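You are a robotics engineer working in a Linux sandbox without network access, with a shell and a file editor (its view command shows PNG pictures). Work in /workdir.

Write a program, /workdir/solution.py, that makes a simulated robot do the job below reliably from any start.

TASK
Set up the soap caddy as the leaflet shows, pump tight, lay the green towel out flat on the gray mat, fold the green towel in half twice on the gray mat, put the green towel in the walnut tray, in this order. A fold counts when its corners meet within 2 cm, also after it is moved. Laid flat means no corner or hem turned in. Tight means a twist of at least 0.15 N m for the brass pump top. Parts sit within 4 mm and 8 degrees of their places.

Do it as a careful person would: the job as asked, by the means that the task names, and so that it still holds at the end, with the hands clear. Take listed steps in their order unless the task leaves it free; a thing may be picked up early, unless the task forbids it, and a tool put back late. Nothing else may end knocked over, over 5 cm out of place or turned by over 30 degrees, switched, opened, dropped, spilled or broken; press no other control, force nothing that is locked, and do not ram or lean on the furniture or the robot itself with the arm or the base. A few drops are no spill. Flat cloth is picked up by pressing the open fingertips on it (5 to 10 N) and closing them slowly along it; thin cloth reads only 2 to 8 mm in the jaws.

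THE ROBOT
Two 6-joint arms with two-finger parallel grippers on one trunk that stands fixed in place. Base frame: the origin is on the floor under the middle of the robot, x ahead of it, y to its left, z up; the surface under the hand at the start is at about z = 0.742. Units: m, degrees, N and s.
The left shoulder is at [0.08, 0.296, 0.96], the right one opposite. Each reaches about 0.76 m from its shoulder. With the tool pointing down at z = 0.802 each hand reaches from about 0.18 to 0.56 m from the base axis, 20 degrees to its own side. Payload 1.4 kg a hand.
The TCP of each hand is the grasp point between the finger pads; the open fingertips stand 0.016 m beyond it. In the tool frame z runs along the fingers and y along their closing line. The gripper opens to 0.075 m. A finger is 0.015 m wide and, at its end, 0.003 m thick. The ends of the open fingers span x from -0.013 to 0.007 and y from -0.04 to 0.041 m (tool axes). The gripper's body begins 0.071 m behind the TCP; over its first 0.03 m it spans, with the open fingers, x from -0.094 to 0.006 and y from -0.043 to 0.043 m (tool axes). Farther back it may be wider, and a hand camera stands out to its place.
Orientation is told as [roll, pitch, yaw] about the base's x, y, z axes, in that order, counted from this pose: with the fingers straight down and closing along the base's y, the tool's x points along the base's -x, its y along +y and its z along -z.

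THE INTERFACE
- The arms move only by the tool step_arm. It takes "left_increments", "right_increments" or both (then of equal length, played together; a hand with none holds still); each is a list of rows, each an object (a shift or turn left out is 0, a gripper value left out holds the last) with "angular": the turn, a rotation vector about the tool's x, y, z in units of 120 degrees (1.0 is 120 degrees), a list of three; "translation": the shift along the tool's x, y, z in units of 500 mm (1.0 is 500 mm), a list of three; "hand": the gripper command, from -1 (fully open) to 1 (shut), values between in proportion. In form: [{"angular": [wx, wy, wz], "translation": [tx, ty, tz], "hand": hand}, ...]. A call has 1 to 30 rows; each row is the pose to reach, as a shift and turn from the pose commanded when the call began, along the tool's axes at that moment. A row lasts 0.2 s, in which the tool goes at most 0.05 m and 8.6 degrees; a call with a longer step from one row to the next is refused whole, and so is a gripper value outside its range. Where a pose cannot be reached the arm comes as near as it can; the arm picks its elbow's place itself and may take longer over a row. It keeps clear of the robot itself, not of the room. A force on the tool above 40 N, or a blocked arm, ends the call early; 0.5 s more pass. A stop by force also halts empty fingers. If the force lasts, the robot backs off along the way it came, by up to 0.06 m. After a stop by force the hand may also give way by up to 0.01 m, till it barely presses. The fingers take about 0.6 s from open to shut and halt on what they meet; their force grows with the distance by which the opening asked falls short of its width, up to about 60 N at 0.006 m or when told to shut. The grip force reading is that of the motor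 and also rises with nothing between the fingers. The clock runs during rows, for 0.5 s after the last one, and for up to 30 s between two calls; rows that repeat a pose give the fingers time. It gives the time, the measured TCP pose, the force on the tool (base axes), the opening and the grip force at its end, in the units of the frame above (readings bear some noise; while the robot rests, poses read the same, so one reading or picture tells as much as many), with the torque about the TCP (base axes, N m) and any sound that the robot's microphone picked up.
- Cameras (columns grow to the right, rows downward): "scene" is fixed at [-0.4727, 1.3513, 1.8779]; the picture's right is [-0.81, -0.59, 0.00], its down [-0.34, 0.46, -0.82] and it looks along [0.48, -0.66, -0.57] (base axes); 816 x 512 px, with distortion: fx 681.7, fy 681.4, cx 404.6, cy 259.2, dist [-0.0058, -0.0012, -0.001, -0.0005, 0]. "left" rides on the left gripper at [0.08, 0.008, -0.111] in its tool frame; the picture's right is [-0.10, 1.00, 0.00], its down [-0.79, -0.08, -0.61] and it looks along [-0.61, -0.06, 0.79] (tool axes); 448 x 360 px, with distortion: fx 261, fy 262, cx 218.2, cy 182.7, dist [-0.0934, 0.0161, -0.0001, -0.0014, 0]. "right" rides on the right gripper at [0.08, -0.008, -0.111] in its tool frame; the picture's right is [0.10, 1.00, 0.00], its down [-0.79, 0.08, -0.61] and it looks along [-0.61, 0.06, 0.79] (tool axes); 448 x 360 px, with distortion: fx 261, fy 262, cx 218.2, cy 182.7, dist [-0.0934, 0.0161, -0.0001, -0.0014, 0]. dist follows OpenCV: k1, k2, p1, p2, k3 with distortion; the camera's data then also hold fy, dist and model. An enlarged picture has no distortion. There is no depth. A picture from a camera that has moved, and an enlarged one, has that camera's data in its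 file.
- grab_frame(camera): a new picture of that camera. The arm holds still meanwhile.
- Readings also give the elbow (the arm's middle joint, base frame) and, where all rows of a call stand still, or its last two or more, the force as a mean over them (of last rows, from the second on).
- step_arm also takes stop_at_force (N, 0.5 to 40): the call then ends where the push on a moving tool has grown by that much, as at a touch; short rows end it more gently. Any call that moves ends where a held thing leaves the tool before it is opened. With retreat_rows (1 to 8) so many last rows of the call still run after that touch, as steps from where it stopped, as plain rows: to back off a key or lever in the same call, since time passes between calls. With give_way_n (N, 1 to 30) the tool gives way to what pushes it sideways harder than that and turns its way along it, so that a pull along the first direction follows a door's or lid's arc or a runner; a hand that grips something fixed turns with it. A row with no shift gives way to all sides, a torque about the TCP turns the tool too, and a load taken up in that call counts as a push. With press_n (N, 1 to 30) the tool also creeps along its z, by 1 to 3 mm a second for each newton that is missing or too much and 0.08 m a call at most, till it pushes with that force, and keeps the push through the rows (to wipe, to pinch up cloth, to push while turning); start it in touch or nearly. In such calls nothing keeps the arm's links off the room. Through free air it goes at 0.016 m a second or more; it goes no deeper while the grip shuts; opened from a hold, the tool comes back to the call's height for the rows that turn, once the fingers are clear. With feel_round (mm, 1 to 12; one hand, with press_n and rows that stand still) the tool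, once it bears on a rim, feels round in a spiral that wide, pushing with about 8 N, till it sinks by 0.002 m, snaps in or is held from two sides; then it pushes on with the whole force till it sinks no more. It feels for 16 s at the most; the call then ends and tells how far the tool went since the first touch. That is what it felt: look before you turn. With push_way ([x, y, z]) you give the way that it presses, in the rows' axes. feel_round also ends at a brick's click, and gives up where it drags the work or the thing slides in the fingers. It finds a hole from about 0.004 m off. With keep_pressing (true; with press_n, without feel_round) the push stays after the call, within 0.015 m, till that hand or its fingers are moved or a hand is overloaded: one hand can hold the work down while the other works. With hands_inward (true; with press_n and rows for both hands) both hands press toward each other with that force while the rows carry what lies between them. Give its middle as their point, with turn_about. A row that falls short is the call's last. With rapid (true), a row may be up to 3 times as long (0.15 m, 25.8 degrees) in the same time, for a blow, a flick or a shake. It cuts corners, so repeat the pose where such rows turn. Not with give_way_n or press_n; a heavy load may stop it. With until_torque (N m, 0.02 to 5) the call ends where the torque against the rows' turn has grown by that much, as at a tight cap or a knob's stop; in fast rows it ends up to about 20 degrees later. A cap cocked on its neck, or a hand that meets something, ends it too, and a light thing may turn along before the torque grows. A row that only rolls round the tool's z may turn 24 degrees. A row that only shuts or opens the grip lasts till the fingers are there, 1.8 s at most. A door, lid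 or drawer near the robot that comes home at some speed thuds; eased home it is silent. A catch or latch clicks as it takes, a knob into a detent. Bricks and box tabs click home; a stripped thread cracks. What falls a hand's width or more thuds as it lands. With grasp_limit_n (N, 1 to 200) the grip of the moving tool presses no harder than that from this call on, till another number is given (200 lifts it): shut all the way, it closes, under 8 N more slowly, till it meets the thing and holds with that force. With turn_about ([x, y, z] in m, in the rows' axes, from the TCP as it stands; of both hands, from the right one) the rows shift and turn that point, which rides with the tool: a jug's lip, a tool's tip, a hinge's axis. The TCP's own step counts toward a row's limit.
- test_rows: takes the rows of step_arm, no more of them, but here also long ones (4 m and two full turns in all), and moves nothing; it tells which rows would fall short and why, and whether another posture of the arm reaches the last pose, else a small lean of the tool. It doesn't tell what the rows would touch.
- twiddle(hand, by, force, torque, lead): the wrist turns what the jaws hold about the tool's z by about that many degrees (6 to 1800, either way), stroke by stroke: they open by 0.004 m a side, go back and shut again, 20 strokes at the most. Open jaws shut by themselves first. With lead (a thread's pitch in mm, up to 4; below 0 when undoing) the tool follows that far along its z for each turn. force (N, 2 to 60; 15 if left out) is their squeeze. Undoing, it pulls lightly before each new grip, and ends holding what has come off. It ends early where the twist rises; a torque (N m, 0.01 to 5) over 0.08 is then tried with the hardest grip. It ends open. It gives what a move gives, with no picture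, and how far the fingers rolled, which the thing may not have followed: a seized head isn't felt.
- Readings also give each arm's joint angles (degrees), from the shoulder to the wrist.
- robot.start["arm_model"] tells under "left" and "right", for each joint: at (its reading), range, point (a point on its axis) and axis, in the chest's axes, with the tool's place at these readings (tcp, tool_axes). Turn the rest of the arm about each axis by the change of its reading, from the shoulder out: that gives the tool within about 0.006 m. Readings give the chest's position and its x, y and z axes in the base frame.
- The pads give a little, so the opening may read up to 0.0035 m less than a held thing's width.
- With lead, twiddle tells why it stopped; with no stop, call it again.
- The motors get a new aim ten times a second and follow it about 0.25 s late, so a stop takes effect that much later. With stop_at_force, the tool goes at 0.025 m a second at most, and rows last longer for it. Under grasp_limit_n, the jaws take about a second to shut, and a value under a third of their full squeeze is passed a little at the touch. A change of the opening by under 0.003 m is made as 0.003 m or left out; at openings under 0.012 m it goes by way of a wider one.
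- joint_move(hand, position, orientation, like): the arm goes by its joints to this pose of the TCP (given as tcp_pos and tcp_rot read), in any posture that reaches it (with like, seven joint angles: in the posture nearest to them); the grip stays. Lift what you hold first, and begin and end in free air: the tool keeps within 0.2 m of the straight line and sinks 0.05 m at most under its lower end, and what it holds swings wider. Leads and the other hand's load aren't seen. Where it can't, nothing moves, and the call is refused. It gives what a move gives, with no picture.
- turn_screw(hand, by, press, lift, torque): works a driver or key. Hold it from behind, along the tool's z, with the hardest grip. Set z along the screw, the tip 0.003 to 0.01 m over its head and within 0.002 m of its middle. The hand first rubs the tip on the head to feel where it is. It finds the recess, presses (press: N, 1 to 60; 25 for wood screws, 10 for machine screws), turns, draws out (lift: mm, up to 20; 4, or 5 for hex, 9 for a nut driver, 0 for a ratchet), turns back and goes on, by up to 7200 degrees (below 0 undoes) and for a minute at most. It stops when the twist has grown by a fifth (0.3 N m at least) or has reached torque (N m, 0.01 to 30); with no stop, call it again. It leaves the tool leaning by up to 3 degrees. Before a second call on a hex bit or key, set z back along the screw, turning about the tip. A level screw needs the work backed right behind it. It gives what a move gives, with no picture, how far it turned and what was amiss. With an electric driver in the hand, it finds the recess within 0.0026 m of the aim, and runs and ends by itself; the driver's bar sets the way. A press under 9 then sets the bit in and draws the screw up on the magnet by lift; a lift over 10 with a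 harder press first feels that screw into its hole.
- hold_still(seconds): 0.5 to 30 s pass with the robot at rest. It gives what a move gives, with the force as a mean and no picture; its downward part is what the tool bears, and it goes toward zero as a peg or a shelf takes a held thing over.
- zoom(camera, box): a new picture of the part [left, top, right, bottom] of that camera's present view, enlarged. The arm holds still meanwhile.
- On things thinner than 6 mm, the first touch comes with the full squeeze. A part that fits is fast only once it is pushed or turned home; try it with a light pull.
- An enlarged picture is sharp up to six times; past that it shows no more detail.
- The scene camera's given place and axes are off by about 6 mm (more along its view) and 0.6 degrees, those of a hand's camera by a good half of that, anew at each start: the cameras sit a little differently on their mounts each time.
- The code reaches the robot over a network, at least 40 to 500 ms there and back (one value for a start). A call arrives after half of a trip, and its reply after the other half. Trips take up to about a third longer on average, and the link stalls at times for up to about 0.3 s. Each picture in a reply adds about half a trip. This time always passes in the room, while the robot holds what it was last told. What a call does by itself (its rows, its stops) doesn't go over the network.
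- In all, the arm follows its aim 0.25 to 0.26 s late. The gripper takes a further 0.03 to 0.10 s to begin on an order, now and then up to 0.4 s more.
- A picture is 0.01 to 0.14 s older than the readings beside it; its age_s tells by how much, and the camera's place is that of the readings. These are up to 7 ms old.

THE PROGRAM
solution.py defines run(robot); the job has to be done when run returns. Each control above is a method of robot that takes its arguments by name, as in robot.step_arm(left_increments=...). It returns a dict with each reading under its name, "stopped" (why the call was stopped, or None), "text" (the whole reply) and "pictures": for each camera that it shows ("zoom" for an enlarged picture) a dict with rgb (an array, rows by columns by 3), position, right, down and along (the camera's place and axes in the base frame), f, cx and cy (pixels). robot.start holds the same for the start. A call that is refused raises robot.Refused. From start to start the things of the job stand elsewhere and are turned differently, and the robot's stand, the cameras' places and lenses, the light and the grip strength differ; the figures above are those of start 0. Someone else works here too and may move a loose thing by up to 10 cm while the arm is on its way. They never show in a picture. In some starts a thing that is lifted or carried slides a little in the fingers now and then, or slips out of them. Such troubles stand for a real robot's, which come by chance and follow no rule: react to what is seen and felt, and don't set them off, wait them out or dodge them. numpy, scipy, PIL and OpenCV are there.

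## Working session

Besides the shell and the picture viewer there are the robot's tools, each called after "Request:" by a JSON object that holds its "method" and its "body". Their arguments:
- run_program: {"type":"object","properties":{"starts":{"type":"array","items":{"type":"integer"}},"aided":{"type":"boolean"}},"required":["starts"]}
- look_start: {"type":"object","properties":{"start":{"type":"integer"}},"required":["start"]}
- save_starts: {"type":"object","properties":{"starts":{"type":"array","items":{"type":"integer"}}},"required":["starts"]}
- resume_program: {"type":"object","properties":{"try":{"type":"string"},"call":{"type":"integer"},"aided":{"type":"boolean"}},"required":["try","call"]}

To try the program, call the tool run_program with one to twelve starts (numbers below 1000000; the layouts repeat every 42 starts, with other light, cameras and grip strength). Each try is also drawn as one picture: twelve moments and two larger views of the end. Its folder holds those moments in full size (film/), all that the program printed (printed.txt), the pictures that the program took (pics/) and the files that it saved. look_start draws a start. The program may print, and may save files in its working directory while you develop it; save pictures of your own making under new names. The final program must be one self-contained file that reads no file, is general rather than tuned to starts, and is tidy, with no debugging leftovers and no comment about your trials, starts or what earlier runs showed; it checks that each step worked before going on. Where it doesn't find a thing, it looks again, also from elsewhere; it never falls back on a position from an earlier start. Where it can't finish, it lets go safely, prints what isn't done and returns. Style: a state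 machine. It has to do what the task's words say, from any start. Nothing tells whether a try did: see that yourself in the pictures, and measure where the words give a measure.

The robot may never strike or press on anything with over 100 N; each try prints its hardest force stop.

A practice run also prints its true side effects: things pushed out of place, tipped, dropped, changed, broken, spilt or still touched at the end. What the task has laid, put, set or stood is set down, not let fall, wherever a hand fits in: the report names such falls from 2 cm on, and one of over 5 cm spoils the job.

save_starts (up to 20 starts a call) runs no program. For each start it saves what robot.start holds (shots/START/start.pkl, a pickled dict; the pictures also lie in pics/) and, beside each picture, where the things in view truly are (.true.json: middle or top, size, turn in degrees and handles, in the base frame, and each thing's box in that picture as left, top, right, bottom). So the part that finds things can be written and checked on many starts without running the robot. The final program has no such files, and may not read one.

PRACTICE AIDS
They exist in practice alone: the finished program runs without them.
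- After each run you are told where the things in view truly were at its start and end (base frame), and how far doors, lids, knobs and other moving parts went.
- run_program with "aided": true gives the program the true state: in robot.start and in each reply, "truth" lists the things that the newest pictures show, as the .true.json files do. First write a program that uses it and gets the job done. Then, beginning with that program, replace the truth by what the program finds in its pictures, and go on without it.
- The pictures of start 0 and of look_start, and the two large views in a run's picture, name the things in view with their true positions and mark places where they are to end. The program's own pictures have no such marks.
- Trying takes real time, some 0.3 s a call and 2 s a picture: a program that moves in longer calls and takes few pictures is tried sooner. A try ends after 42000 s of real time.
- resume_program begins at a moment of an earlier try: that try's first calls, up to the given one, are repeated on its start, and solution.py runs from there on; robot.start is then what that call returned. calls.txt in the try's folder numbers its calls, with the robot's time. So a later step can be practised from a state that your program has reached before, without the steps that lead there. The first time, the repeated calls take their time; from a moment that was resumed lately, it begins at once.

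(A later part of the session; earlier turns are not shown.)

```bash
cd /workdir/dev; cat src/40_motion.py src/50_scout.py
```

```text
# ---------------------------------------------------------------- moving

FRICTION = np.array([0.24, 0.6, 0.56, 0.28, 0.34, 0.27]) * DEG
JOINT_COST = np.array([1.3, 1.3, 1.1, 0.9, 0.9, 0.8])
TABLE_SLAB = Solid(shift([0.5, 0, TABLE - 0.5]), (2, 3, 1))
OVER_THE_TABLE = Solid(shift([0.7, 0, 0.345]), (1, 2, 1))
LINE_OF_SIGHT = unit(np.array([0.0, -0.36, 1.0]))


class Arm:
    """One arm: its latest readings, what it holds, and its calibrated kinematics.

    Joint angles are in the motors' terms, poses are true ones. The wind is how far the command
    leads each joint to overcome its friction; the slack is what the last picture showed to be off.
    """

    def __init__(self, side, start):
        self.side, self.way = side, 1 if side == 'left' else -1
        self.play, self.wind, self.slack = np.zeros((3, 6))
        self.opening = OPEN
        self.held, self.grasp = None, None
        self.note(start)
        self.rig = Rig(side, inverse(forward(side, self.joints)) @ stated_camera(start['pictures'][side]))

    def note(self, reply):
        roll, pitch, yaw = np.array(reply[f'{self.side}_tcp_rot']) * DEG
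        pose = shift(reply[f'{self.side}_tcp_pos']) @ turn('z', yaw) @ turn('y', pitch) @ turn('x', roll)
        self.joints = backward(self.side, pose @ turn('y', np.pi))
        self.width = reply[f'{self.side}_grip_width']
        self.carry_along()

    def carry_along(self):
        if self.held:
            self.held.pose = self.pose() @ self.grasp

    def frames(self, joints):
        return link_frames(self.side, joints + self.rig.error(joints, self.play) + self.slack)

    def pose(self, joints=None):
        return self.rig.tool(self.frames(self.joints if joints is None else joints))

    def solve(self, poses):
        stretch = self.rig.stretch(link_frames(self.side, backward(self.side, poses))) @ self.rig.values[19:]
        joints = backward(self.side, shift(-stretch) @ poses)
        return joints - self.rig.error(joints, self.play) - self.slack

    def outward(self, place):
        """The direction from the arm's base to a place."""
        return bearing(place - ARM_BASE[self.side])

    def balls(self, joints):
        """The arm and the hand's body as balls: centres and radii. The camera is the last."""
        frames = self.frames(joints)
        sets = [(frames[link], np.array(balls)) for link, balls in ARM_BALLS.items()]
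        sets.append((self.rig.tool(frames), HAND_BALLS))
        return (np.concatenate([apply(frame, balls[:, :3]) for frame, balls in sets], -2),
                np.concatenate([balls[:, 3] for _, balls in sets]))

    def obstacle(self, joints=None):
        joints = self.joints if joints is None else joints
        centres, radii = self.balls(joints)
        fingers = apply(self.pose(joints), finger_points(self.width)[::4])
        return Balls(np.vstack([centres, fingers]), np.concatenate([radii, np.full(len(fingers), 0.008)]))

    def room(self, joints, obstacles, points):
        """Clearance of the arm and of these points of the tool frame, for each set of joint angles."""
        centres, radii = self.balls(joints)
        links = len(radii) - len(HAND_BALLS)
        to_itself = (norm(centres[..., :links, :] - centres[..., -1:, :]) - radii[:links] - radii[-1]).min(-1)
        moving = len(ARM_BALLS[1])
        body = np.minimum(to_itself, gap(centres[..., moving:, :], radii[moving:], obstacles)) - 0.004
        return np.minimum(body, gap(apply(self.pose(joints), points), 0.0, obstacles))

    def tool_points(self):
        """The fingers and what they hold, as points of the tool frame."""
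        load = [solid.skin() for solid in self.held.solids(self.grasp)] if self.held else []
        return np.vstack([finger_points(self.width)] + load)

    def commands(self, path):
        """The joint angles to command along a path, from the present ones on, and the winds there."""
        path = np.vstack([self.joints, path])
        winds = [self.wind]
        for step in np.diff(path, axis=0):
            winds.append(np.clip(winds[-1] + 5 * step, -FRICTION, FRICTION))
        return path + winds, np.array(winds)


def joint_line(first, second):
    count = int(np.abs(second - first).max() / (1.5 * DEG)) + 1
    return np.linspace(first, second, count + 1)[1:]


def resample(values, stations, wanted):
    return np.stack([np.interp(wanted, stations, column) for column in np.transpose(values)], -1)


def as_row(step, opening):
    return {'translation': (step[:3, 3] / 0.5).tolist(),
            'angular': (Rotation.from_matrix(step[:3, :3]).as_rotvec() / (120 * DEG)).tolist(),
            'hand': float(np.clip(1 - 2 * opening / OPEN, -1, 1))}


class Body:
    """The robot with what it knows of the room: moves that keep clear of things, and pictures."""

    def __init__(self, robot):
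        self.robot = robot
        self.left, self.right = Arm('left', robot.start), Arm('right', robot.start)
        self.things = make_things()
        self.unseen = {'table': OVER_THE_TABLE, 'ahead': Solid(shift([1.02, 0, 0.88]), (1, 2, 0.3)),
                       'right': Solid(shift([0.5, -0.93, 1]), (2, 1, 2))}
        self.random = np.random.default_rng(0)
        self.wood, self.reply = {}, robot.start

    def other(self, arm):
        return self.left if arm is self.right else self.right

    def solids(self, *but):
        return others(self.things.values(), *but)

    def furniture(self):
        return [TABLE_SLAB, *ROBOT_BODY, *self.unseen.values()]

    def obstacles(self, arm, *but):
        return self.furniture() + self.solids(arm.held, *but) + [self.other(arm).obstacle()]

    def send(self, **arguments):
        """Calls step_arm and takes in its readings; tells whether the rows ran to their end."""
        self.reply = self.robot.step_arm(**arguments)
        self.left.note(self.reply)
        self.right.note(self.reply)
        if self.left.held and 'left the tool' in (self.reply['stopped'] or ''):
            self.lose(self.left)
        return not self.reply['stopped'] and 'out of reach' not in self.reply['text']

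    def drive(self, paths, pace=0.04, twist=8 * DEG, wait=0, **options):
        """Plays paths of joint angles (equally long, by arm); tells whether they ran to their end."""
        plans = {arm: arm.commands(path) for arm, path in paths.items()}
        effort = 1e-6
        for arm, (commands, _) in plans.items():
            poses = forward(arm.side, commands)
            steps = inverse(poses[:-1]) @ poses[1:]
            effort = np.maximum(effort, np.maximum(norm(steps[:, :3, 3]) / pace,
                                                   Rotation.from_matrix(steps[:, :3, :3]).magnitude() / twist))
        stations = np.concatenate([[0], np.cumsum(effort)])
        moments = np.append(np.linspace(0, stations[-1], int(np.ceil(stations[-1])) + 1), [stations[-1]] * wait)
        for first in range(0, len(moments) - 1, 30):
            chunk, rows = moments[first:first + 31], {}
            for arm, (commands, winds) in plans.items():
                poses = forward(arm.side, resample(commands, stations, chunk))
                rows[f'{arm.side}_increments'] = [as_row(step, arm.opening) for step in inverse(poses[0]) @ poses[1:]]
                arm.wind = resample(winds, stations, chunk[-1])
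                for step in np.diff(resample(commands - winds, stations, chunk), axis=0):
                    arm.play = np.clip(arm.play + step / 0.003, -1, 1)
            if not self.send(**rows, **options):
                return False
        return True

    @staticmethod
    def lose(arm):
        thing, arm.held.pose, arm.held = arm.held, None, None
        raise Setback(f'the {thing.name} slipped out of the jaws')

    def follow(self, courses, **options):
        """Moves tools through poses (equally many, by arm)."""
        paths = {arm: arm.solve(np.array(poses)) for arm, poses in courses.items()}
        for arm, path in paths.items():
            if leeway(path, JOINT_RESERVE).min() < min(0, leeway(arm.joints, JOINT_RESERVE)):
                raise Setback(f"a move lies beyond the {arm.side} arm's reach")
        return self.drive(paths, **options)

    def glide(self, arm, *poses, **options):
        """Moves the tool in straight lines through the poses."""
        corners = [arm.pose(), *poses]
        return self.follow({arm: np.vstack([line(a, b, 0.004, 2 * DEG) for a, b in zip(corners, poses)])}, **options)

    def rise(self, arm, height=0.055):
        """Lifts the tool straight up, as far of that height as it reaches."""
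        path = arm.solve(raised(arm.pose(), np.arange(0.005, height + 0.001, 0.005)))
        reachable = np.append(leeway(path, JOINT_RESERVE) >= 0, False).argmin()
        if reachable:
            self.drive({arm: path[:reachable]}, pace=0.015)

    def settle(self, arm, pose, within=0.0006, tries=3):
        """Works off what the soft joints leave of the way to a pose in free air."""
        for _ in range(tries):
            offset, vector = between(arm.pose(), pose)
            if norm(offset * [1, 1, 0.6]) < within and norm(vector) < 15 * within:
                break
            self.glide(arm, pose)

    def set_jaws(self, arms, opening, force=200, wait=1, **options):
        for arm in arms:
            arm.opening = opening
        return self.drive({arm: [arm.joints] for arm in arms}, wait=wait, grasp_limit_n=force, **options)

    def waypoints(self, arm, ends):
        """Joint angles that a detour may pass: above the straight way, beside it, and anywhere near."""
        first, last = arm.pose(ends)
        midway, normal = line(first, last, 0.08, 1.0), self.random.normal
        above = [raised(pose, np.array([0.025, 0.05, 0.09, 0.14, 0.18])) for pose in [first, *midway]]
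        beside = shift(normal(size=(50, 3)) * [0.08, 0.08, 0.008]) @ self.random.choice(midway, 50)
        scattered = ends.mean(0) + normal(size=(120, 6)) * [0.4, 0.4, 0.4, 0.5, 0.3, 0.7]
        return np.vstack([arm.solve(np.vstack(above + [beside] * bool(arm.held))), scattered])

    def route(self, arm, goal, margin):
        """A clear path of joint angles to the goal, or None. What is held stays low, and upright if it is."""
        obstacles, points = self.obstacles(arm), arm.tool_points()
        ends = np.array([arm.joints, goal])
        end_poses, end_room = arm.pose(ends), arm.room(ends, obstacles, points)
        upright = arm.held and (end_poses @ arm.grasp)[:, 2, 2].min() > 0.95

        def allowed(joints):
            poses = arm.pose(joints)
            needed = (end_room + 0.2 * cdist(poses[:, :3, 3], end_poses[:, :3, 3])).min(-1) - 0.002
            good = arm.room(joints, obstacles, points) >= np.minimum(margin, needed)
            if arm.held:
                good &= poses[:, 2, 3] < end_poses[:, 2, 3].max() + 0.2
            return good & ((poses @ arm.grasp)[:, 2, 2] > 0.92) if upright else good

        if end_room[1] < -0.005:
            return None
        if allowed(joint_line(*ends)).all():
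            return joint_line(*ends)
        stops = self.waypoints(arm, ends)
        stops = np.vstack([ends, stops[(leeway(stops) > 3 * DEG) & allowed(stops)][:55]])
        costs = cdist(stops * JOINT_COST, stops * JOINT_COST) + 0.1
        if arm.held:
            costs += 12 * np.maximum(arm.pose(stops)[:, 2, 3] - end_poses[:, 2, 3].max(), 0)
        for share in (0.5, 0.25, 0.75):
            i, j = np.nonzero(np.triu(np.isfinite(costs), 1))
            barred = ~allowed(stops[i] + share * (stops[j] - stops[i]))
            costs[i[barred], j[barred]] = costs[j[barred], i[barred]] = np.inf
        for _ in range(250):
            distances, previous = dijkstra(costs, indices=1, return_predecessors=True)
            if not np.isfinite(distances[0]):
                break
            here, legs = 0, []
            while here != 1:
                legs.append(joint_line(stops[here], stops[previous[here]]))
                if not allowed(legs[-1]).all():
                    costs[here, previous[here]] = costs[previous[here], here] = np.inf
                    break
                here = previous[here]
            else:
                return np.vstack(legs)
        return None

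    def travel(self, arm, pose, margin=0.018, **options):
        """Takes the tool to a pose on a path that keeps clear of everything known."""
        arm.slack = np.zeros(6)
        goal = arm.solve(pose)
        routes = (self.route(arm, goal, share * margin) for share in (1, 0.7, 0.5) if leeway(goal, JOINT_RESERVE) > 0)
        path = next((route for route in routes if route is not None), None)
        if path is None:
            raise Setback(f'no clear way for the {arm.side} arm')
        if not self.drive({arm: path}, **options):
            raise Setback(f'the {arm.side} arm was stopped on its way')

    def posture(self, arm, swing, reach, height, tilt, twist=0):
        """A pose given about the arm's own base, in degrees; swing and twist count away from the other arm."""
        way = arm.way * DEG
        place = ARM_BASE[arm.side] * [1, 1, 0] + reach * heading(swing * way) + height * UP
        return hand_pose(place, (swing + twist) * way, tilt * DEG)

    def park(self, arm):
        self.travel(arm, self.posture(arm, -3, 0.26, 0.99, 10))

    def picture(self, arm, target=None, width=None):
        """A view from the hand's camera: the whole one, or enlarged to that width around a target."""
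        box = WHOLE_VIEW
        if target is not None:
            local = apply(inverse(arm.pose() @ arm.rig.mount()), target)
            size = np.array(WHOLE_VIEW[2:])
            half = size / 2 * np.clip(260 * width / norm(local) / size[1], 0.25, 1)
            middle = np.clip(size / 2 + 255 * local[:2] / local[2], half, size - half)
            box = np.concatenate([middle - half, middle + half]).round().astype(int).tolist()
        picture = self.robot.zoom(camera=arm.side, box=box)['pictures']['zoom']
        view = View(picture, arm, self.wood.get(arm.side))
        view.blank(self.other(arm).obstacle())
        self.wood[arm.side] = view.wood
        return view

    def aim(self, arm, target, distance, unlike=(), slant=0.0, subject=None):
        """Brings the camera to look at a target, from near the given slant and unlike the given views."""
        yaw, tilt, lean, span = grid(np.arange(-180, 180, 15) * DEG, np.arange(-35, 66, 10) * DEG,
                                     np.array([-20, 0, 20]) * DEG, distance * np.array([0.85, 1, 1.2, 1.5]))
        cameras = hand_pose(np.zeros(3), yaw, tilt, lean) @ arm.rig.mount()
        rays = cameras[:, :3, :3] @ LINE_OF_SIGHT
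        eyes = target - rays * span[:, None]
        poses = hand_pose(eyes - cameras[:, :3, 3], yaw, tilt, lean)
        joints = arm.solve(poses)
        cost = 0.4 * norm((joints - arm.joints) * JOINT_COST) + 2.5 * np.abs(np.log(span / distance))
        cost += 1.5 * (np.arccos(-rays[:, 2]) - slant) ** 2
        for view in unlike:
            cost += 2 * np.exp(-(norm(rays - unit(target - view.eye)) / 0.45) ** 2)
        order = np.argsort(cost)
        obstacles, points = self.obstacles(arm), arm.tool_points()[::3]
        screens = [solid for solid in self.solids(subject) + ROBOT_BODY if solid.distance(target) > 0.015]
        for batch in np.array_split(order[leeway(joints[order]) > 4 * DEG], 8):
            for k in batch[arm.room(joints[batch], obstacles, points) > 0.025]:
                if not any(solid.hides(eyes[k], target, 0.008) for solid in screens):
                    return self.travel(arm, poses[k])
        raise Setback(f'no place for the {arm.side} camera to look from')


# ---------------------------------------------------------------- finding things

RINGS = ((0.2, 0.98, 0), (0.3, 1.04, 12), (0.35, 1.09, 30))
SWINGS = {'left': ((-40, 15, 70), (55, 20, -20), (-25, 5, 35)), 'right': ((-40, 5), (5, -25, -55), (-50, -15))}
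PARTS = ('bottle', 'candle', 'stand', 'dish', 'soap', 'pump')
ROOM_TO_THE_RIGHT = 0.59
TABLE_AREA = ((0.12, -0.75), (0.9, 0.85))
TILES = np.stack(grid(np.arange(0.3, 0.8, 0.15), np.arange(-0.6, 0.7, 0.15), [TABLE]), -1)


def glimpse(views, thing):
    """Finds a large thing roughly, in single pictures of an arm that is not calibrated yet."""
    tries = []
    for view in views:
        middles = TILES[norm(TILES - view.on_level([224, 70], TABLE)) < 0.2]
        tries.append(scan([view], thing, middles, np.arange(0, 360, 10) * DEG, ROBOT_BODY))
    thing.pose, score = ranked(tries)[0]
    if score < 0.35:
        raise Setback(f'the {thing.name} was not found')


class Scout:
    """Finds the things with the hands' cameras, and calibrates the arms on them."""

    def __init__(self, body):
        self.body, self.things = body, body.things
        self.scenery = list(body.things.values())

    def sweep(self, arm):
        """Views of all of the table on the arm's side."""
        views = []
        for ring, swings in zip(RINGS, SWINGS[arm.side]):
            for swing in swings:
                self.body.travel(arm, self.body.posture(arm, swing, *ring))
                views.append(self.body.picture(arm))
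        return views

    def circle(self, arm, thing, distances, slant, width=None):
        """Views of a thing from different sides."""
        views, target = [], thing.centre()
        for distance in distances:
            self.body.aim(arm, target, distance, views, slant, thing)
            views.append(self.body.picture(arm, *((target, width) if width else ())))
        return views

    def find(self, views, thing, tumbled=False):
        """Sets the pose of a thing from these views, or clears it; gives the evidence."""
        solids = self.body.solids(thing) + ROBOT_BODY
        stand, caddy, bottle = (self.things[name] for name in ('stand', 'caddy', 'bottle'))
        if np.ptp(thing.points) > 0.15:
            tries = [scan(views, thing, TILES, np.arange(-28, 29, 7) * DEG, solids)]
        else:
            tries = [seek(views, thing, self.scenery, TABLE_AREA, TABLE, tumbled)]
        if tumbled and thing.name in PARTS and caddy.pose is not None:
            area = caddy.pose[:2, 3] + [[-0.09], [0.09]]
            tries.append(seek(views, thing, self.scenery, area, TABLE + CADDY_HEIGHT, tumbled))
        for holder, height in ((stand, STAND_HEIGHT), (bottle, THREAD_START)) if thing.name == 'pump' else ():
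            if holder.pose is not None:
                poses = raised(holder.pose, height) @ turn('z', np.arange(0, 360, 10) * DEG)
                tries.append(best_pose(views, thing, poses, solids, 0.03, 0.003))
        pose, score = ranked(tries)[0]
        thing.pose = pose if score > 0.15 else None
        return score

    def survey_left(self):
        """Calibrates the left arm on the caddy and finds what stands around it."""
        arm, caddy = self.body.left, self.things['caddy']
        self.body.park(self.body.right)
        views = self.sweep(arm)
        glimpse(views[:6], caddy)
        views += self.circle(arm, caddy, [0.3, 0.22] * 4, 25 * DEG)
        calibrate(arm.rig, views, [caddy], [caddy])
        for name in ('leaflet', 'mat'):
            self.find(views[:9], self.things[name])
        for name in PARTS:
            self.find(views, self.things[name])
        loose = {thing: usual_freedom(thing) for thing in self.scenery if thing.pose is not None}
        Fit(views, loose, (), self.scenery, [arm.rig]).run((6, 3, 2))
        del self.body.unseen['table']
        if self.things['leaflet'].pose is not None:
            del self.body.unseen['ahead']

    def survey_right(self):
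        """Calibrates the right arm on the mat and the tray."""
        body, mat, tray = self.body, self.things['mat'], self.things['tray']
        body.unseen['table'] = OVER_THE_TABLE
        body.park(body.left)
        views = self.sweep(body.right)
        glimpse(views[:4], tray)
        views += self.circle(body.right, tray, [0.32, 0.25] * 3, 25 * DEG)
        calibrate(body.right.rig, views, [mat, tray], [tray])
        body.unseen['right'] = Solid(shift([0.5, mat.pose[1, 3] - ROOM_TO_THE_RIGHT - 0.5, 1]), (2, 1, 2))
        del body.unseen['table']

    def find_spout(self, views, span=180):
        pump = self.things['pump']
        spout = Thing('spout', pump.colour, pump.pieces[3:5], [])
        poses = pump.pose @ turn('z', np.arange(-span, span + 1, 4) * DEG)
        lowest = apply(poses, spout.points)[..., 2].min(1)
        poses = poses[lowest >= min(TABLE - 0.003, lowest.max())]
        pose, score = best_pose(views, spout, poses, self.body.solids(pump) + pump.solids()[:2], 0, 1)
        if score > 0.2:
            pump.pose = pose

    def find_wick(self, arm, views):
        """Turns the candle's pose over if the end that shows best belies it: only the top has the wick."""
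        candle, views = self.things['candle'], list(views)
        for _ in range(4):
            facing = [unit(view.eye - candle.centre()) @ candle.pose[:3, 2] for view in views]
            best = np.abs(facing).argmax()
            if abs(facing[best]) > 0.5:
                break
            self.body.aim(arm, candle.centre(), 0.21, views[2:], 55 * DEG, candle)
            views.append(self.body.picture(arm, candle.centre(), 0.14))
        end = apply(candle.pose, ball(0.003) * np.linspace(0, 1, 8)[:, None, None] + 2 * candle.middle * (facing[best] > 0))
        redness = sample(views[best].hue[..., 0], views[best].project(end))
        print(' wick', facing[best], np.median(redness) - redness.min())  # DEV
        if (np.median(redness) - redness.min() > 0.14) != (facing[best] > 0):
            candle.pose = candle.pose @ shift(2 * candle.middle) @ turn('x', np.pi)

    def refit(self, views, thing, pose, freedom, reaches):
        """Fits a thing in these views, starting from a pose; gives its new pose and the evidence."""
        before, thing.pose = thing.pose, pose
        caddy = self.things['caddy']
        anchors = [caddy] if thing.base else []
        Fit(views, {thing: freedom}, anchors, self.scenery, known_cameras=len(views) == 1).run(reaches)
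        if thing.name == 'pump' and thing is not self.body.left.held:
            self.find_spout(views)
        pose, thing.pose = thing.pose, before
        return pose, evidence(views, thing, pose, self.body.solids(thing))[0]

    def confirm(self, views, thing):
        """Fits a thing anew, from two views on also tipped; tells whether it is still about where it was."""
        solids = self.body.solids(thing)
        shifted = best_pose(views, thing, [thing.pose], solids, 0.006, 0.001)[0]
        pose, score = self.refit(views, thing, shifted, usual_freedom(thing), (6, 3, 2))
        print('confirm', thing.name, round(score, 2), end=' ')  # DEV
        if len(views) > 1:
            tips = [0 * UP, *heading(np.arange(8) * np.pi / 4) * 11 * DEG, *heading(np.arange(12) * np.pi / 6) * 22 * DEG]
            poses = [nudged(thing.pose, rise * UP, tip) for tip in tips for rise in (0, 0.005, 0.01)]
            start = pose if score > 0.6 else best_pose(views, thing, poses, solids, 0.012, 0.002)[0]
            tipped, better = self.refit(views, thing, start, ANY_WAY, (10, 6, 3, 2))
            print(round(better, 2), np.concatenate(between(pose, tipped))[2:5] * 1e3, end=' ')  # DEV
            if better > score + 0.05:
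                pose, score = tipped, better
        print(np.concatenate(between(thing.pose, pose))[[0, 1, 2, 5]] * 1e3)  # DEV
        if score >= 0.3:
            thing.pose = pose
        return score >= 0.3

    def is_gone(self, views, thing):
        """Whether these views show the thing's place, and show it empty."""
        solids = self.body.solids(thing) + ROBOT_BODY
        shown = [view for view in views if norm(view.eye - thing.centre()) < 0.45
                 and view.share_of(thing, solids) > 0.6]
        return bool(shown) and best_pose(shown, thing, [thing.pose], solids, 0.004, 0.001)[1] < 0.25

    def search(self, arm, thing, views):
        """Finds a thing that is not where it was: in these views, else from higher up, else all over the table."""
        self.body.unseen['table'] = OVER_THE_TABLE
        last = np.append((arm.pose() if thing.pose is None else thing.pose)[:2, 3], TABLE)
        thing.pose, views = None, list(views)
        self.follow_bases()
        for distance in (0.3, 0.36):
            self.body.aim(arm, last, distance, views[-1:])
            views.append(self.body.picture(arm))
        if self.find(views, thing, tumbled=True) < 0.4:
            views += self.sweep(arm)
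            if self.find(views, thing, tumbled=True) < 0.2:
                raise Setback(f'the {thing.name} was not found')
        self.follow_bases()
        del self.body.unseen['table']

    def follow_bases(self):
        for thing in self.scenery:
            if thing.base:
                thing.pose = None if thing.base.pose is None else thing.base.pose @ thing.pose_on_base

    def inspect(self, arm, thing):
        """Looks closely at a part from two sides, and checks that what stands around it is still there."""
        views = []
        for _ in range(4):
            if thing.pose is None:
                self.search(arm, thing, views)
            views, closer = [], []
            for _ in range(2):
                self.body.aim(arm, thing.centre(), 0.21, views, 20 * DEG, thing)
                views.append(self.body.picture(arm))
                closer.append(self.body.picture(arm, thing.centre(), 0.14))
            around = [self.things[name] for name in ('caddy',) + PARTS if name != thing.name]
            gone = [other for other in around if not other.base and (other.pose is None or self.is_gone(views, other))]
            for lost in gone:
                print('lost', lost.name)  # DEV
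                self.search(arm, lost, views)
            if self.confirm(closer, thing):
                return self.find_wick(arm, closer) if thing.name == 'candle' else None
            print('lost', thing.name)  # DEV
            thing.base = None
            self.search(arm, thing, views)
        raise Setback(f'the {thing.name} could not be made out')
```

```bash
cd /workdir/dev; cat src/60_parts.py
```

```text
# ---------------------------------------------------------------- handling the parts

PAD = np.array([-0.001, 0.0, 0.009])
TIGHT = 0.25
SPOUT = np.array([[0.018, 0, 0.04], [0.024, 0, 0.04], [0.03, 0, 0.04], [0.032, 0, 0.035]])
HOLDS = {'bottle': [(range(0, 360, 90), 0.050, (0.050, 0.062))],
         'candle': [(range(0, 360, 30), 0.042, (0.030, 0.040))],
         'dish': [((90, 270), 0.056, (0.015, 0.017, 0.019))],
         'soap': [((90, 270), 0.040, (0.018, 0.020, 0.022)), ((0, 180), 0.060, (0.018, 0.020, 0.022))],
         'pump': [(range(0, 360, 12), 0.030, (0.010, 0.014))]}
SEATS = {'bottle': ('caddy', BOTTLE_POCKET, 0.014, 90), 'candle': ('caddy', CANDLE_POCKET, 0.008, 30),
         'dish': ('caddy', DISH_POCKET, 0.006, 180), 'soap': ('dish', 0.018 * UP, 0.010, 180),
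         'pump': ('bottle', (BOTTLE_HEIGHT + TUBE_LENGTH) * UP, BOTTLE_HEIGHT + TUBE_LENGTH - THREAD_START, 15)}


def spout_room(grips, widths):
    """How far the pump's spout stays from the fingers, for tool poses in the pump's frame."""
    x, y, z = np.moveaxis(apply(inverse(grips), SPOUT), -1, 0)
    inside = np.asarray(widths)[..., None] / 2 + 0.001 - np.abs(y)
    return np.max([x - 0.006, z - FINGERTIP, (z - x - 0.024) * 0.7, inside], 0).min(-1) - 0.003


def shortfall(value, least, plenty):
    """A cost that is nothing at plenty, rises to 4 toward the least, and is endless below it."""
    return np.where(value < least, np.inf, 4 * np.clip((plenty - value) / (plenty - least), 0, 1) ** 2)


class Grips:
    """The ways to hold a part: tool poses in its own frame, widths between the jaws, and costs.

    The pump's collar can also be taken by its two ends, which serves to fetch it from a tight place.
    """

    def __init__(self, thing):
        kinds = []
        for yaws, width, heights in HOLDS[thing.name]:
            offsets = (0, -0.012, 0.012) if thing.name == 'dish' else (0,)
            yaw, tilt, height, offset = grid(np.array(yaws) * DEG, np.arange(-150, 151, 6) * DEG, heights, offsets)
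            poses = hand_pose(np.stack([0 * offset, offset, height], -1), yaw, tilt) @ shift(-PAD)
            costs = (height - heights[0]) / np.ptp(heights) + 30 * np.abs(offset) + (width > 0.058)
            kinds.append((poses, np.full(len(poses), width), costs))
        if thing.name == 'pump':
            ends = np.array([hand_pose(0.01 * UP, np.arange(0, 360, 10) * DEG, 0, way * np.pi / 2) for way in (-1, 1)])
            kinds.append((np.vstack(ends) @ shift([0, 0, -FINGERTIP - 0.005]), np.full(72, 0.02), np.full(72, 2.0)))
        self.poses, self.widths, self.costs = (np.concatenate(column) for column in zip(*kinds))
        if thing.name == 'pump':
            self.costs += shortfall(spout_room(self.poses, self.widths), 0.001, 0.008)


class Seat:
    """Where a part belongs in another thing: the poses that count, how deep it goes in, and how deep past a rim."""

    def __init__(self, things, name):
        base, mouth, self.depth, period = SEATS[name]
        self.part, self.base = things[name], things[base]
        self.rim = self.depth - TUBE_LENGTH * (name == 'pump')
        self.own_poses = shift(mouth - self.depth * UP) @ turn('z', np.arange(0, 360, period) * DEG)

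    def poses(self):
        return self.base.pose @ self.own_poses

    def is_entered(self):
        """Whether the part is the pump and has its tube in the bottle."""
        offset = self.part.pose[:3, 3] - self.poses()[0, :3, 3]
        return self.rim < self.depth and norm(offset) < 0.015

    def assume_filled(self, number):
        self.part.base, self.part.pose_on_base = self.base, self.own_poses[number]
        self.part.pose = self.poses()[number]

    def is_filled(self):
        """Whether the part, as last seen, sits in its seat. If so it goes with its base from now on."""
        part = self.part
        offset, vector = min((between(pose, part.pose) for pose in self.poses()), key=lambda both: norm(both[1]))
        if part.name == 'pump':
            offset[2] -= np.clip(offset[2], THREAD_END - THREAD_START, 0)
        if part.name in ('pump', 'candle'):
            vector[2] = 0
        filled = norm(offset) < 0.003 and norm(vector) < 4 * DEG
        if part.base: print(' filled', filled, offset * 1e3, vector / DEG)  # DEV
        part.base, part.pose_on_base = self.base if filled else None, inverse(self.base.pose) @ part.pose
        return filled


class Fitter:
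    """Takes up the parts with the left hand and puts them in their seats."""

    def __init__(self, body, scout):
        self.body, self.scout, self.arm, self.things = body, scout, body.left, body.things

    def effort(self, thing, pose, grips):
        """For each grip, the cost of holding the thing so at this pose, and of coming down to it."""
        arm, costs = self.arm, np.full(len(grips.costs), np.inf)
        tools = pose @ grips.poses
        some = np.nonzero(np.isfinite(grips.costs) & (tools[:, 2, 2] < -0.15) & (np.abs(tools[:, 2, 1]) < 0.4))[0]
        joints = np.stack([arm.solve(raised(tools[some], height)) for height in (0, 0.025, 0.06)], 1)
        reach = shortfall(leeway(joints).min(1), 2 * DEG, 10 * DEG) / 2
        obstacles = self.body.obstacles(arm, thing)
        for width in np.unique(grips.widths):
            these = np.isfinite(reach) & (grips.widths[some] == width)
            room = arm.room(joints[these], obstacles, finger_points(width + 0.008)).min(1)
            slant = np.arccos(-tools[some[these], 2, 2].clip(-1, 1))
            costs[some[these]] = (reach[these] + shortfall(room, 0.0005, 0.008) + 0.6 * slant ** 2
                                  + 0.6 * joints[these, 0, 4] ** 2 + 0.1 * joints[these, 0, 5] ** 2)
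        return costs

    def stopovers(self, thing):
        """Poses on the mat in which a part can be put down, to be taken up with another grip."""
        attitude = turn('x', np.pi / 2 * (thing.pose[2, 2] < -0.5))
        if thing.name == 'pump':
            attitude = max((lying for lying, _ in attitudes(thing, True)), key=lambda a: a[2] @ thing.pose[2])
        spots = apply(self.things['mat'].pose, [(0, y, 0.03) for y in (0.07, -0.06)])
        spots[:, 0] += np.clip(0.36 - spots[:, 0], -0.08, 0.08)
        spot = spots[gap(spots[:, None], 0.0, self.body.solids(thing), 0.08).argmax()]
        return shift(spot * [1, 1, 0]) @ turn('z', np.arange(0, 360, 15) * DEG) @ thing.resting(attitude, MAT_TOP)

    def plan_stopover(self, thing, grips, setting):
        """The cost, the grip's number and the pose of the best stopover, given each grip's cost at the end."""
        taking, plans = grips.costs + self.effort(thing, thing.pose, grips), []
        for pose in self.stopovers(thing):
            there = self.effort(thing, pose, grips)
            plans.append(((taking + there).min() + (grips.costs + there + setting).min(), (taking + there).argmin(), pose))
        return min(plans, key=lambda plan: plan[0])

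    def plan(self, seat):
        """The grip, its width, the number of the seat's pose to use, and the pose of a stopover if one is needed."""
        thing, grips = seat.part, Grips(seat.part)
        taking = grips.costs + self.effort(thing, thing.pose, grips)
        setting = np.array([self.effort(thing, pose, grips) + seat.is_entered() * 9 * norm(between(pose, thing.pose)[1])
                            for pose in seat.poses()])
        number, grip = np.unravel_index((taking + setting).argmin(), setting.shape)
        cost, stopover = taking[grip] + setting[number, grip], None
        if not cost < taking.min() + setting.min() + 5:
            detour = self.plan_stopover(thing, grips, setting.min(0))
            if detour[0] + 1 < cost:
                cost, grip, stopover = detour
        if not np.isfinite(cost):
            raise Setback(f'no way to take the {thing.name}')
        print('plan', thing.name, round(cost, 1), round(taking[grip], 1), stopover is None)  # DEV
        return grips.poses[grip], grips.widths[grip], number, stopover

    def take(self, thing, grip, width, lift=0.03):
        body, arm = self.body, self.arm
        descent = arm.solve(raised(thing.pose @ grip, np.array([0.004, 0.025])))
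        rooms = {extra: arm.room(descent, body.obstacles(arm, thing), finger_points(width + extra)).min()
                 for extra in np.arange(0.008, min(0.031 if width > 0.025 else 0.011, OPEN - width), 0.002)}
        arm.opening = width + max(rooms, key=lambda extra: min(extra / 2, rooms[extra]) + extra / 100)
        body.travel(arm, raised(thing.pose @ grip, 0.06))
        for height in (0.035, 0.0):
            if not self.scout.confirm([body.picture(arm, thing.centre(), 0.16)], thing):
                raise Setback(f'the {thing.name} has moved')
            goal = raised(thing.pose @ grip, height)
            if not body.glide(arm, goal, pace=0.01):
                raise Setback(f'the hand met something over the {thing.name}')
            body.settle(arm, goal, 0.001, 2)
        body.set_jaws([arm], 0.0, 45 if thing.name == 'pump' else 25)
        print(' grip', arm.width, end='')  # DEV
        if not -0.005 < arm.width - width < 0.003:
            raise Setback(f'the jaws missed the {thing.name}')
        if thing.name == 'bottle' and Seat(self.things, 'pump').is_entered():
            self.things['pump'].pose = self.things['pump'].base = None
        arm.held, arm.grasp = thing, inverse(grip)
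        arm.grasp[[0, 2], 3] += apply(inverse(arm.pose()), goal[:3, 3])[[0, 2]]
        body.rise(arm, lift)
        self.check_hold()

    def take_bearings(self, anchor):
        """Corrects where the hand is taken to be, by an anchor and the things that stand around it."""
        arm, view = self.arm, self.body.picture(self.arm)
        poses = {thing: thing.pose for thing in self.scout.scenery
                 if thing.pose is not None and thing not in (anchor, arm.held) and thing.name != 'leaflet'}
        loose = dict.fromkeys(poses, firmness([0.001, 0.001, 0.0001, 0.001, 0.001, 0.01]))
        if anchor.base:
            loose[anchor.base] = firmness([0.0002, 0.0002, 0.0001, 0.001, 0.001, 0.002])
        Fit([view], loose, [anchor], self.scout.scenery).run((6, 3, 2))
        for thing, pose in poses.items():
            thing.pose = pose
        arm.slack = view.slack
        arm.carry_along()
        print(' B', round(evidence([view], anchor, anchor.pose, self.body.solids(anchor))[0], 2), round(norm(arm.slack) * 1e3), end='')  # DEV

    def check_hold(self):
        """Looks how the part sits in the jaws, in which it may have slid."""
        arm, thing = self.arm, self.arm.held
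        if arm.width < 0.012:
            self.body.lose(arm)
        view, solids = self.body.picture(arm, thing.centre(), 0.13), self.body.solids(thing)
        spread = inverse(firmness([0.0004, 0.0002, 0.0004, 0.003, 0.01, 0.003], view.tool[:3, :3]))
        if thing.name == 'pump':
            spread[3:, 3:] += np.outer(thing.pose[:3, 2], thing.pose[:3, 2]) * 0.05 ** 2
            self.scout.find_spout([view], 16)
        pose, score = self.scout.refit([view], thing, thing.pose, inverse(spread), (7, 4, 2))
        if score < 0.5:
            pad = view.tool @ shift(PAD)
            poses = pad @ turn('y', np.arange(-40, 41, 4) * DEG) @ inverse(pad) @ thing.pose
            slid = best_pose([view], thing, poses, solids, 0.024, 0.0015, view.tool[:3, (0, 2)].T)[0]
            slid, better = self.scout.refit([view], thing, slid, inverse(spread) / 10, (7, 4, 2))
            if better > score + 0.15:
                print(' SLID', round(score, 2), end='')  # DEV
                pose, score = slid, better
        print(' H', round(score, 2), np.concatenate(between(arm.grasp, inverse(view.tool) @ pose))[[0, 2, 4]] * 1e3, end='')  # DEV
        arm.grasp = inverse(view.tool) @ pose
        arm.carry_along()

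    def bring(self, pose, settle=True):
        """Moves the held part straight to a pose."""
        tool = pose @ inverse(self.arm.grasp)
        if not self.body.glide(self.arm, tool, pace=0.01 if settle else 0.004):
            raise Setback(f'the {self.arm.held.name} met something')
        if settle:
            self.body.settle(self.arm, tool)

    def insert(self, seat, goal):
        """Lowers the held part into its seat; where it stands on the rim, lifts it and tries a little aside."""
        arm, part = self.arm, seat.part
        if not seat.is_entered():
            self.body.travel(arm, raised(goal, seat.depth + 0.02) @ inverse(arm.grasp), pace=0.03)
            self.take_bearings(seat.base)
            self.check_hold()
            self.bring(raised(goal, seat.depth + 0.005))
        heights = []
        for count in range(12):
            aside = shift(heading(2.4 * count) * 0.0005 * count ** 0.5) @ goal
            self.bring(raised(aside, seat.rim + 0.004))
            self.take_bearings(seat.base)
            self.check_hold()
            self.bring(raised(aside, seat.rim + 0.003))
            self.bring(raised(aside, -0.003), settle=False)
            heights.append(part.pose[2, 3] - goal[2, 3])
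            print(' down', between(goal, part.pose)[0] * 1e3)  # DEV
            if heights[-1] < 0.4 * seat.rim - 0.001 or heights[-1] < np.median(heights) - 0.5 * seat.rim:
                break

    def put_down(self, pose):
        arm, thing = self.arm, self.arm.held
        self.body.travel(arm, raised(pose, 0.025) @ inverse(arm.grasp), pace=0.03)
        self.check_hold()
        self.bring(raised(pose, -0.002), settle=False)
        self.let_go()
        thing.pose = pose

    def let_go(self):
        """Opens the jaws and lifts them; round an upright pump they open wide enough to pass its spout."""
        body, arm = self.body, self.arm
        wide = arm.held.name == 'pump' and arm.held.pose[2, 2] > 0.9
        arm.held = None
        body.set_jaws([arm], OPEN if wide else min(OPEN, arm.width + 0.01))
        body.rise(arm)

    def set_aside(self):
        """Puts down on the mat what the hand still holds."""
        arm, poses = self.arm, self.stopovers(self.arm.held)
        grip = SimpleNamespace(poses=inverse(arm.grasp)[None], widths=np.array([arm.width]), costs=np.zeros(1))
        self.put_down(poses[np.argmin([self.effort(arm.held, pose, grip) for pose in poses])])

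    def clear_the_way(self):
        """Fetches the pump to the mat first where the seated bottle would bar the way to it."""
        bottle, pump = self.things['bottle'], self.things['pump']
        if pump.pose is None or norm(pump.centre() - ARM_BASE['left']) > 0.6:
            self.scout.inspect(self.arm, pump)
            grips, costs = Grips(pump), []
            for bottle.pose in (Seat(self.things, 'bottle').poses()[0], bottle.pose):
                costs.append((grips.costs + self.effort(pump, pump.pose, grips)).min())
            if costs[0] > costs[1] + 2:
                _, grip, stopover = self.plan_stopover(pump, grips, 0.0)
                self.take(pump, grips.poses[grip], grips.widths[grip])
                self.put_down(stopover)

    def place(self, name):
        """Puts a part in its seat, by way of a stopover if need be, until it is seen to sit there."""
        seat = Seat(self.things, name)
        for _ in range(5):
            self.scout.inspect(self.arm, seat.part)
            if seat.is_filled():
                return
            grip, width, number, stopover = self.plan(seat)
            self.take(seat.part, grip, width, 0.001 if seat.is_entered() else 0.03)
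            if stopover is None:
                self.insert(seat, seat.poses()[number])
                self.let_go()
                seat.assume_filled(number)
            else:
                self.put_down(stopover)
        raise Setback(f'the {name} does not sit in its place')

    def plan_stroke(self):
        """Tool poses for the longest clockwise turn of the pump's collar, following the thread down."""
        arm, pump = self.arm, self.things['pump']
        axis = pump.pose[:3, 3]
        yaws, best = arm.outward(axis) + np.arange(126, -127, -3) * DEG, []
        for tilt in np.arange(8, 29, 4) * DEG:
            poses = hand_pose(axis + 0.012 * UP, yaws, tilt) @ shift(-PAD)
            joints = np.array([arm.solve(poses), arm.solve(raised(poses, 0.048))])
            room = arm.room(joints, self.body.obstacles(arm, pump, pump.base), finger_points(0.05))
            free = (leeway(joints[0]) > DEG) & (leeway(joints[1], JOINT_RESERVE) > DEG) & (room > 0.008).all(0)
            for first in np.nonzero(spout_room(inverse(pump.pose) @ poses, 0.03) > 0.004)[0]:
                length = np.append(free[first:first + 66], False).argmin()
                if length > len(best) + 2:
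                    best = poses[first:first + length]
        if len(best) < 10:
            raise Setback('no way to turn the pump')
        return raised(best, -np.arange(len(best)) * THREAD_PITCH * 3 / 360)

    def twist(self, stroke, rate):
        """Turns the gripped pump along a stroke, bit by bit and bearing on it lightly; tells whether it resisted."""
        body, arm, pump = self.body, self.arm, self.things['pump']
        for bit in np.array_split(raised(stroke, -0.0015), 1 + len(stroke) // 11):
            before = bearing(arm.pose()[:3, 1])
            body.follow({arm: bit}, twist=rate, until_torque=TIGHT)
            angle = wrap(before - bearing(arm.pose()[:3, 1]))
            pump.pose = nudged(pump.pose, -angle / (2 * np.pi) * THREAD_PITCH * UP, -angle * UP)
            pump.pose_on_base = inverse(pump.base.pose) @ pump.pose
            if 'torque' in (body.reply['stopped'] or '') or body.reply['left_wrist_torque'][2] > TIGHT:
                return True
        return False

    def stroke(self, squeeze):
        """Grips the pump from above and turns it; tells whether it stood fast, also on a second slow try.

        A pump that is not seen in its place is left alone, with None for an answer.
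        """
        body, arm, pump = self.body, self.arm, self.things['pump']
        arm.opening = 0.046
        body.travel(arm, raised(self.plan_stroke()[0], 0.048))
        if not self.scout.confirm([body.picture(arm, pump.centre(), 0.14)], pump):
            return None
        stroke = self.plan_stroke()
        body.travel(arm, raised(stroke[0], 0.048), margin=0.005)
        body.glide(arm, stroke[0], pace=0.012)
        body.settle(arm, stroke[0], 0.001)
        body.set_jaws([arm], 0.0, squeeze)
        fast = self.twist(stroke, 6 * DEG)
        if fast:
            axis = pump.pose[:3, 3]
            further = shift(axis) @ turn('z', -np.arange(2, 21, 2) * DEG) @ shift(-axis) @ arm.pose()
            fast = leeway(arm.solve(further)).min() > 0 and self.twist(further, 2 * DEG)
        body.set_jaws([arm], OPEN)
        body.rise(arm)
        return fast

    def tighten(self):
        """Screws the pump down until it resists with the tight torque; tells whether it then sits low and straight."""
        pump, seat = self.things['pump'], Seat(self.things, 'pump')
        for count in range(14):
            fast = self.stroke(33 if count < 9 else 42)
            if fast or fast is None or count % 7 == 6:
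                self.scout.inspect(self.arm, pump)
                if not seat.is_filled():
                    return False
                print('height', pump.pose_on_base[2, 3])  # DEV
                if fast and pump.pose_on_base[2, 3] < THREAD_END + 0.003:
                    return True
        raise Setback('the pump is not tight')
```

```bash
cd /workdir/dev; cat src/90_job.py; cat x.py t_job.py t_towel.py mk.sh build.py
```

```text
# ---------------------------------------------------------------- the job

class Job:
    """The state machine. Each state does its step, checks it, and gives the next state.

    The steps with the towel are checked by the state that looks at it. A setback leads through the
    states that free the hands back to the step, which is tried a limited number of times.
    """
    LOOK = 'look at the towel'
    GOALS = ('bottle in its pocket', 'pump on and tight', 'candle in its pocket', 'dish in its pocket',
             'soap in the dish', 'towel flat on the mat', 'first fold', 'second fold', 'towel in the tray')
    CADDY_TRIES, TOWEL_TRIES = 5, 36

    def __init__(self, robot):
        self.body = Body(robot)
        self.scout = Scout(self.body)
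        self.fitter = Fitter(self.body, self.scout)
        self.laundry = Laundry(self.body, self.scout)
        self.troubles = (Setback, robot.Refused)
        self.reached, self.resume = 0, None
        self.towel, self.lays, self.folds, self.carries = None, [], 0, 0
        self.caddy_states = {
            'find the things': self.find_things,
            'seat the bottle': lambda: self.seat('bottle', 1, 'set the pump on'),
            'set the pump on': lambda: self.seat('pump', 1, 'tighten the pump'),
            'tighten the pump': self.tighten_pump,
            'seat the candle': lambda: self.seat('candle', 3, 'seat the dish'),
            'seat the dish': lambda: self.seat('dish', 4, 'seat the soap'),
            'seat the soap': lambda: self.seat('soap', 5, 'find the tray'),
            'find the tray': self.find_tray,
        }
        self.towel_states = {
            self.LOOK: self.look_at_towel,
            'shake the towel out': self.shake_out,
            'open the towel': self.open_out,
            'lay the towel flat': self.lay_flat,
            'fold the towel': self.fold,
            'put the towel in the tray': self.stow,
        }
        self.hand_states = {'set down': self.set_down, 'let go': self.let_go, 'withdraw': self.withdraw}

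    def find_things(self):
        self.scout.survey_left()
        return 'seat the bottle'

    def seat(self, name, reached, following):
        if name == 'bottle':
            self.fitter.clear_the_way()
        self.fitter.place(name)
        self.reached = reached
        return following

    def tighten_pump(self):
        if not self.fitter.tighten():
            return 'seat the bottle'
        self.reached = 2
        return 'seat the candle'

    def find_tray(self):
        self.scout.survey_right()
        return self.LOOK

    def look_at_towel(self):
        """Checks the last step with the towel and chooses the one that it needs next."""
        towel = self.towel = self.laundry.locate(2 ** self.folds)
        note(self.laundry, 'look f%d a%.2f %s mis %.0f over %.0f c%d' % (self.folds, towel.share(self.folds), (towel.size * 1e3).round(), towel.misfit(self.folds) * 1e3, towel.overhang(self.laundry.mat.pose, MAT_SIZE) * 1e3, towel.creases()), 2)  # DEV
        in_place = self.carries < 3 if self.carries else self.laundry.lies_well(towel)
        if towel.is_neat(self.folds) and in_place:
            self.reached = 6 + self.folds
            return 'fold the towel' if self.folds < 2 else 'put the towel in the tray'
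        self.reached = 5
        if not self.folds and towel.share() > 0.68 and len(self.lays) < 6:
            return 'lay the towel flat'
        if not self.folds and towel.share() > 0.4 and np.ptp(towel.outline[:, 1]) > 0.36 and not self.lays:
            return 'open the towel'
        return 'shake the towel out'

    def shake_out(self):
        self.lays, self.folds, self.carries = [], 0, 0
        self.laundry.shake_out(self.towel)
        return self.LOOK

    def open_out(self):
        self.lays.append(1)
        self.laundry.lay_out(self.towel.upper_edge(), 1)
        return self.LOOK

    def lay_flat(self):
        """Lays the towel anew by its far edge; where that edge needs to hang free, once by the near one."""
        far, near = (norm(left[0] - right[0]) for left, right in map(self.towel.edge, (1, -1)))
        backward_helps = far < min(near - 0.015, 0.325) or self.lays[-3:] == [1, 1, 1]
        self.lays.append(-1 if backward_helps and self.lays[-1:] != [-1] else 1)
        self.laundry.lay_out(self.towel.edge(self.lays[-1]), self.lays[-1])
        return self.LOOK

    def fold(self):
        (self.laundry.fold_across if self.folds else self.laundry.fold_lengthwise)(self.towel)
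        self.folds += 1
        return self.LOOK

    def stow(self):
        self.carries += 1
        self.laundry.stow(self.towel)
        towel = self.laundry.look_in_tray()
        note(self.laundry, 'tray a%.2f %s mis %.0f over %.0f at %s' % (towel.share(2), (towel.size * 1e3).round(), towel.misfit(2) * 1e3, towel.overhang(self.laundry.tray.pose, TRAY_SIZE) * 1e3, ((towel.middle - self.laundry.tray.centre())[:2] * 1e3).round()), 2)  # DEV
        if not towel.is_neat(2) or towel.overhang(self.laundry.tray.pose, TRAY_SIZE) > 0.004:
            return self.LOOK
        self.reached = len(self.GOALS)
        return 'withdraw'

    def set_down(self):
        """Puts down on the mat what the hands still hold."""
        body = self.body
        if self.towel:
            self.laundry.put_down()
        elif body.left.held and body.left.width > 0.012:
            body.rise(body.left)
            self.fitter.set_aside()
        return 'let go'

    def let_go(self):
        """Opens the jaws and lifts them clear; a part that they still hold is let straight down first."""
        body = self.body
        for arm in (body.left, body.right):
            if arm.held and arm.width > 0.012:
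                body.glide(arm, raised(arm.pose(), TABLE - arm.held.foot()), pace=0.005, stop_at_force=12)
            if arm.held:
                arm.held.pose, arm.held = None, None
            if not arm.opening:
                body.set_jaws([arm], min(OPEN, arm.width + 0.012))
            if arm.pose()[2, 3] < TABLE + 0.15:
                body.rise(arm, 0.08)
        return self.resume

    def withdraw(self):
        for arm in (self.body.right, self.body.left):
            self.body.park(arm)

    def after_setback(self, state):
        if state in self.hand_states:
            return {'set down': 'let go', 'let go': self.resume, 'withdraw': None}[state]
        self.resume = state if state in self.caddy_states else self.LOOK
        return 'set down'

    def run(self, state='find the things'):
        states, tries = {**self.caddy_states, **self.towel_states, **self.hand_states}, Counter()
        while state:
            tries[state] += state not in self.hand_states
            if tries[state] > (self.CADDY_TRIES if state in self.caddy_states else self.TOWEL_TRIES):
                state = 'withdraw'
            try:
                checkpoint(self.body, state, lays=self.lays, folds=self.folds)  # DEV
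                state = states[state]()
            except self.troubles as trouble:
                print(f'Setback in "{state}": {trouble}')
                state = self.after_setback(state)
        missing = self.GOALS[self.reached:]
        print('Not done: ' + ', '.join(missing) if missing else 'All done')


def run(robot):
    Job(robot).run()
def own(rec): return np.array(true_of(rec,'towel')['own_corners'])
def tell(rec,tag=''):
    g=true_of(rec,'towel')
    if g: print('!!',rec.n,tag,str((own(rec)*1e3).astype(int).tolist()).replace(', ',','),g.get('lies_open'),g.get('top_z'))
def scene(rec,at,w=.5,tag=''):
    p=pickle.load(open('/workdir/shots/%d/start.pkl'%(int(os.getcwd().split('start')[-1])%42),'rb'))['pictures']['scene']
    l=apply(inverse(stated_camera(p)),np.array(at,float)); u=np.array([p['cx'],p['cy']])+p['f']*l[:2]/l[2]; h=p['f']*w/l[2]/2
    rec.zoom(camera='scene',box=[int(v) for v in (u[0]-1.24*h,u[1]-h,u[0]+1.24*h,u[1]+h)])
_pinit=Patch.__init__
def _logged_patch(s,views,*a,**k):
    _pinit(s,views,*a,**k)
    if not os.getcwd().startswith('/workdir/runs'): return
    W=[v.shows(s.chart.points)*1. for v in views]
    im=sum(sample(v.rgb,v.project(s.chart.points))*w[...,None] for v,w in zip(views,W))/np.maximum(sum(W),1)[...,None]
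    im=np.clip(im[:,:,::-1]*1.3,0,255).astype(np.uint8).copy()
    for P,c in ((s.outline,(255,255,0)),(s.unsure,(0,0,255))):
        u=np.round(s.chart.cells(P)).astype(int)[::3]; im[u[:,1],u[:,0]]=c
    im=im.transpose(1,0,2)[::-1,::-1]; im=im[100:300,70:330].copy() if len(im)>300 else np.pad(cv2.resize(im,(200,200)),((0,0),(30,30),(0,0))); cv2.putText(im,str(views[-1].n),(2,12),0,.45,(0,255,255),1)
    cv2.imwrite('patch_%04d.png'%views[-1].n,im)
Patch.__init__=_logged_patch
Job.TOWEL_TRIES=18
def note(s,tag,level=0):
    rec=s.body.robot; g=true_of(rec,'towel'); t=''
    if g:
        c=own(rec); t=str(((c-s.centre())*1e3).astype(int).tolist()).replace(' ','')+' %.2f'%g['lies_open']
        if tag.startswith('look f1'): t=str(((c[[0,1]]-c[[3,2]])*np.sign(c[0,2]-c[3,2])*1e3)[np.argsort(-c[:2,1]),:2].round().astype(int).tolist())
        if tag.startswith(('look f2','tray')):
            u=unit((c.mean(0)-g['centre'])*[1,1,0]); sg=np.sign(u[1]); u=heading(bearing(u)+sg*35*DEG); d=(c[np.argsort(c[:,2])]-c.mean(0))*1e3
            t='out %s far %s spread %.0f'%((d@u).round(),(d@np.cross(u,UP)*sg).round(),cdist(d[:,:2],d[:,:2]).max())
        if tag.startswith('look f0'): print(t); t='%.2f'%g['lies_open']
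    print('!!' if level>1 else '--',rec.n,tag,t)
    if level==1: scene(rec,s.centre()+.08*UP,.5)
def main(rec):
    Job(rec).run()
def main(rec):
    j=Job(rec); j.scout.survey_left(); j.run('find the tray')
cd /workdir/dev; cat x.py $1 > /tmp/t.py; python build.py /tmp/t.py; python -m py_compile ../solution.py
import glob,sys
# build.py [dev_tail.py] : concatenates the modules (and the recorder with a dev entry point)
s=''.join(open(f).read() for f in sorted(glob.glob('/workdir/dev/src/*.py')))
open('/workdir/dev/sol.py','w').write(s)
if len(sys.argv)>1 and sys.argv[1]!='lib':
    if sys.argv[1]=='final': s=''.join(l for l in s.splitlines(True) if not l.rstrip().endswith('# DEV'))
    else: s+=open('/workdir/dev/rec.py').read()+open(sys.argv[1]).read()
    open('/workdir/solution.py','w').write(s.rstrip()+'\n')
```

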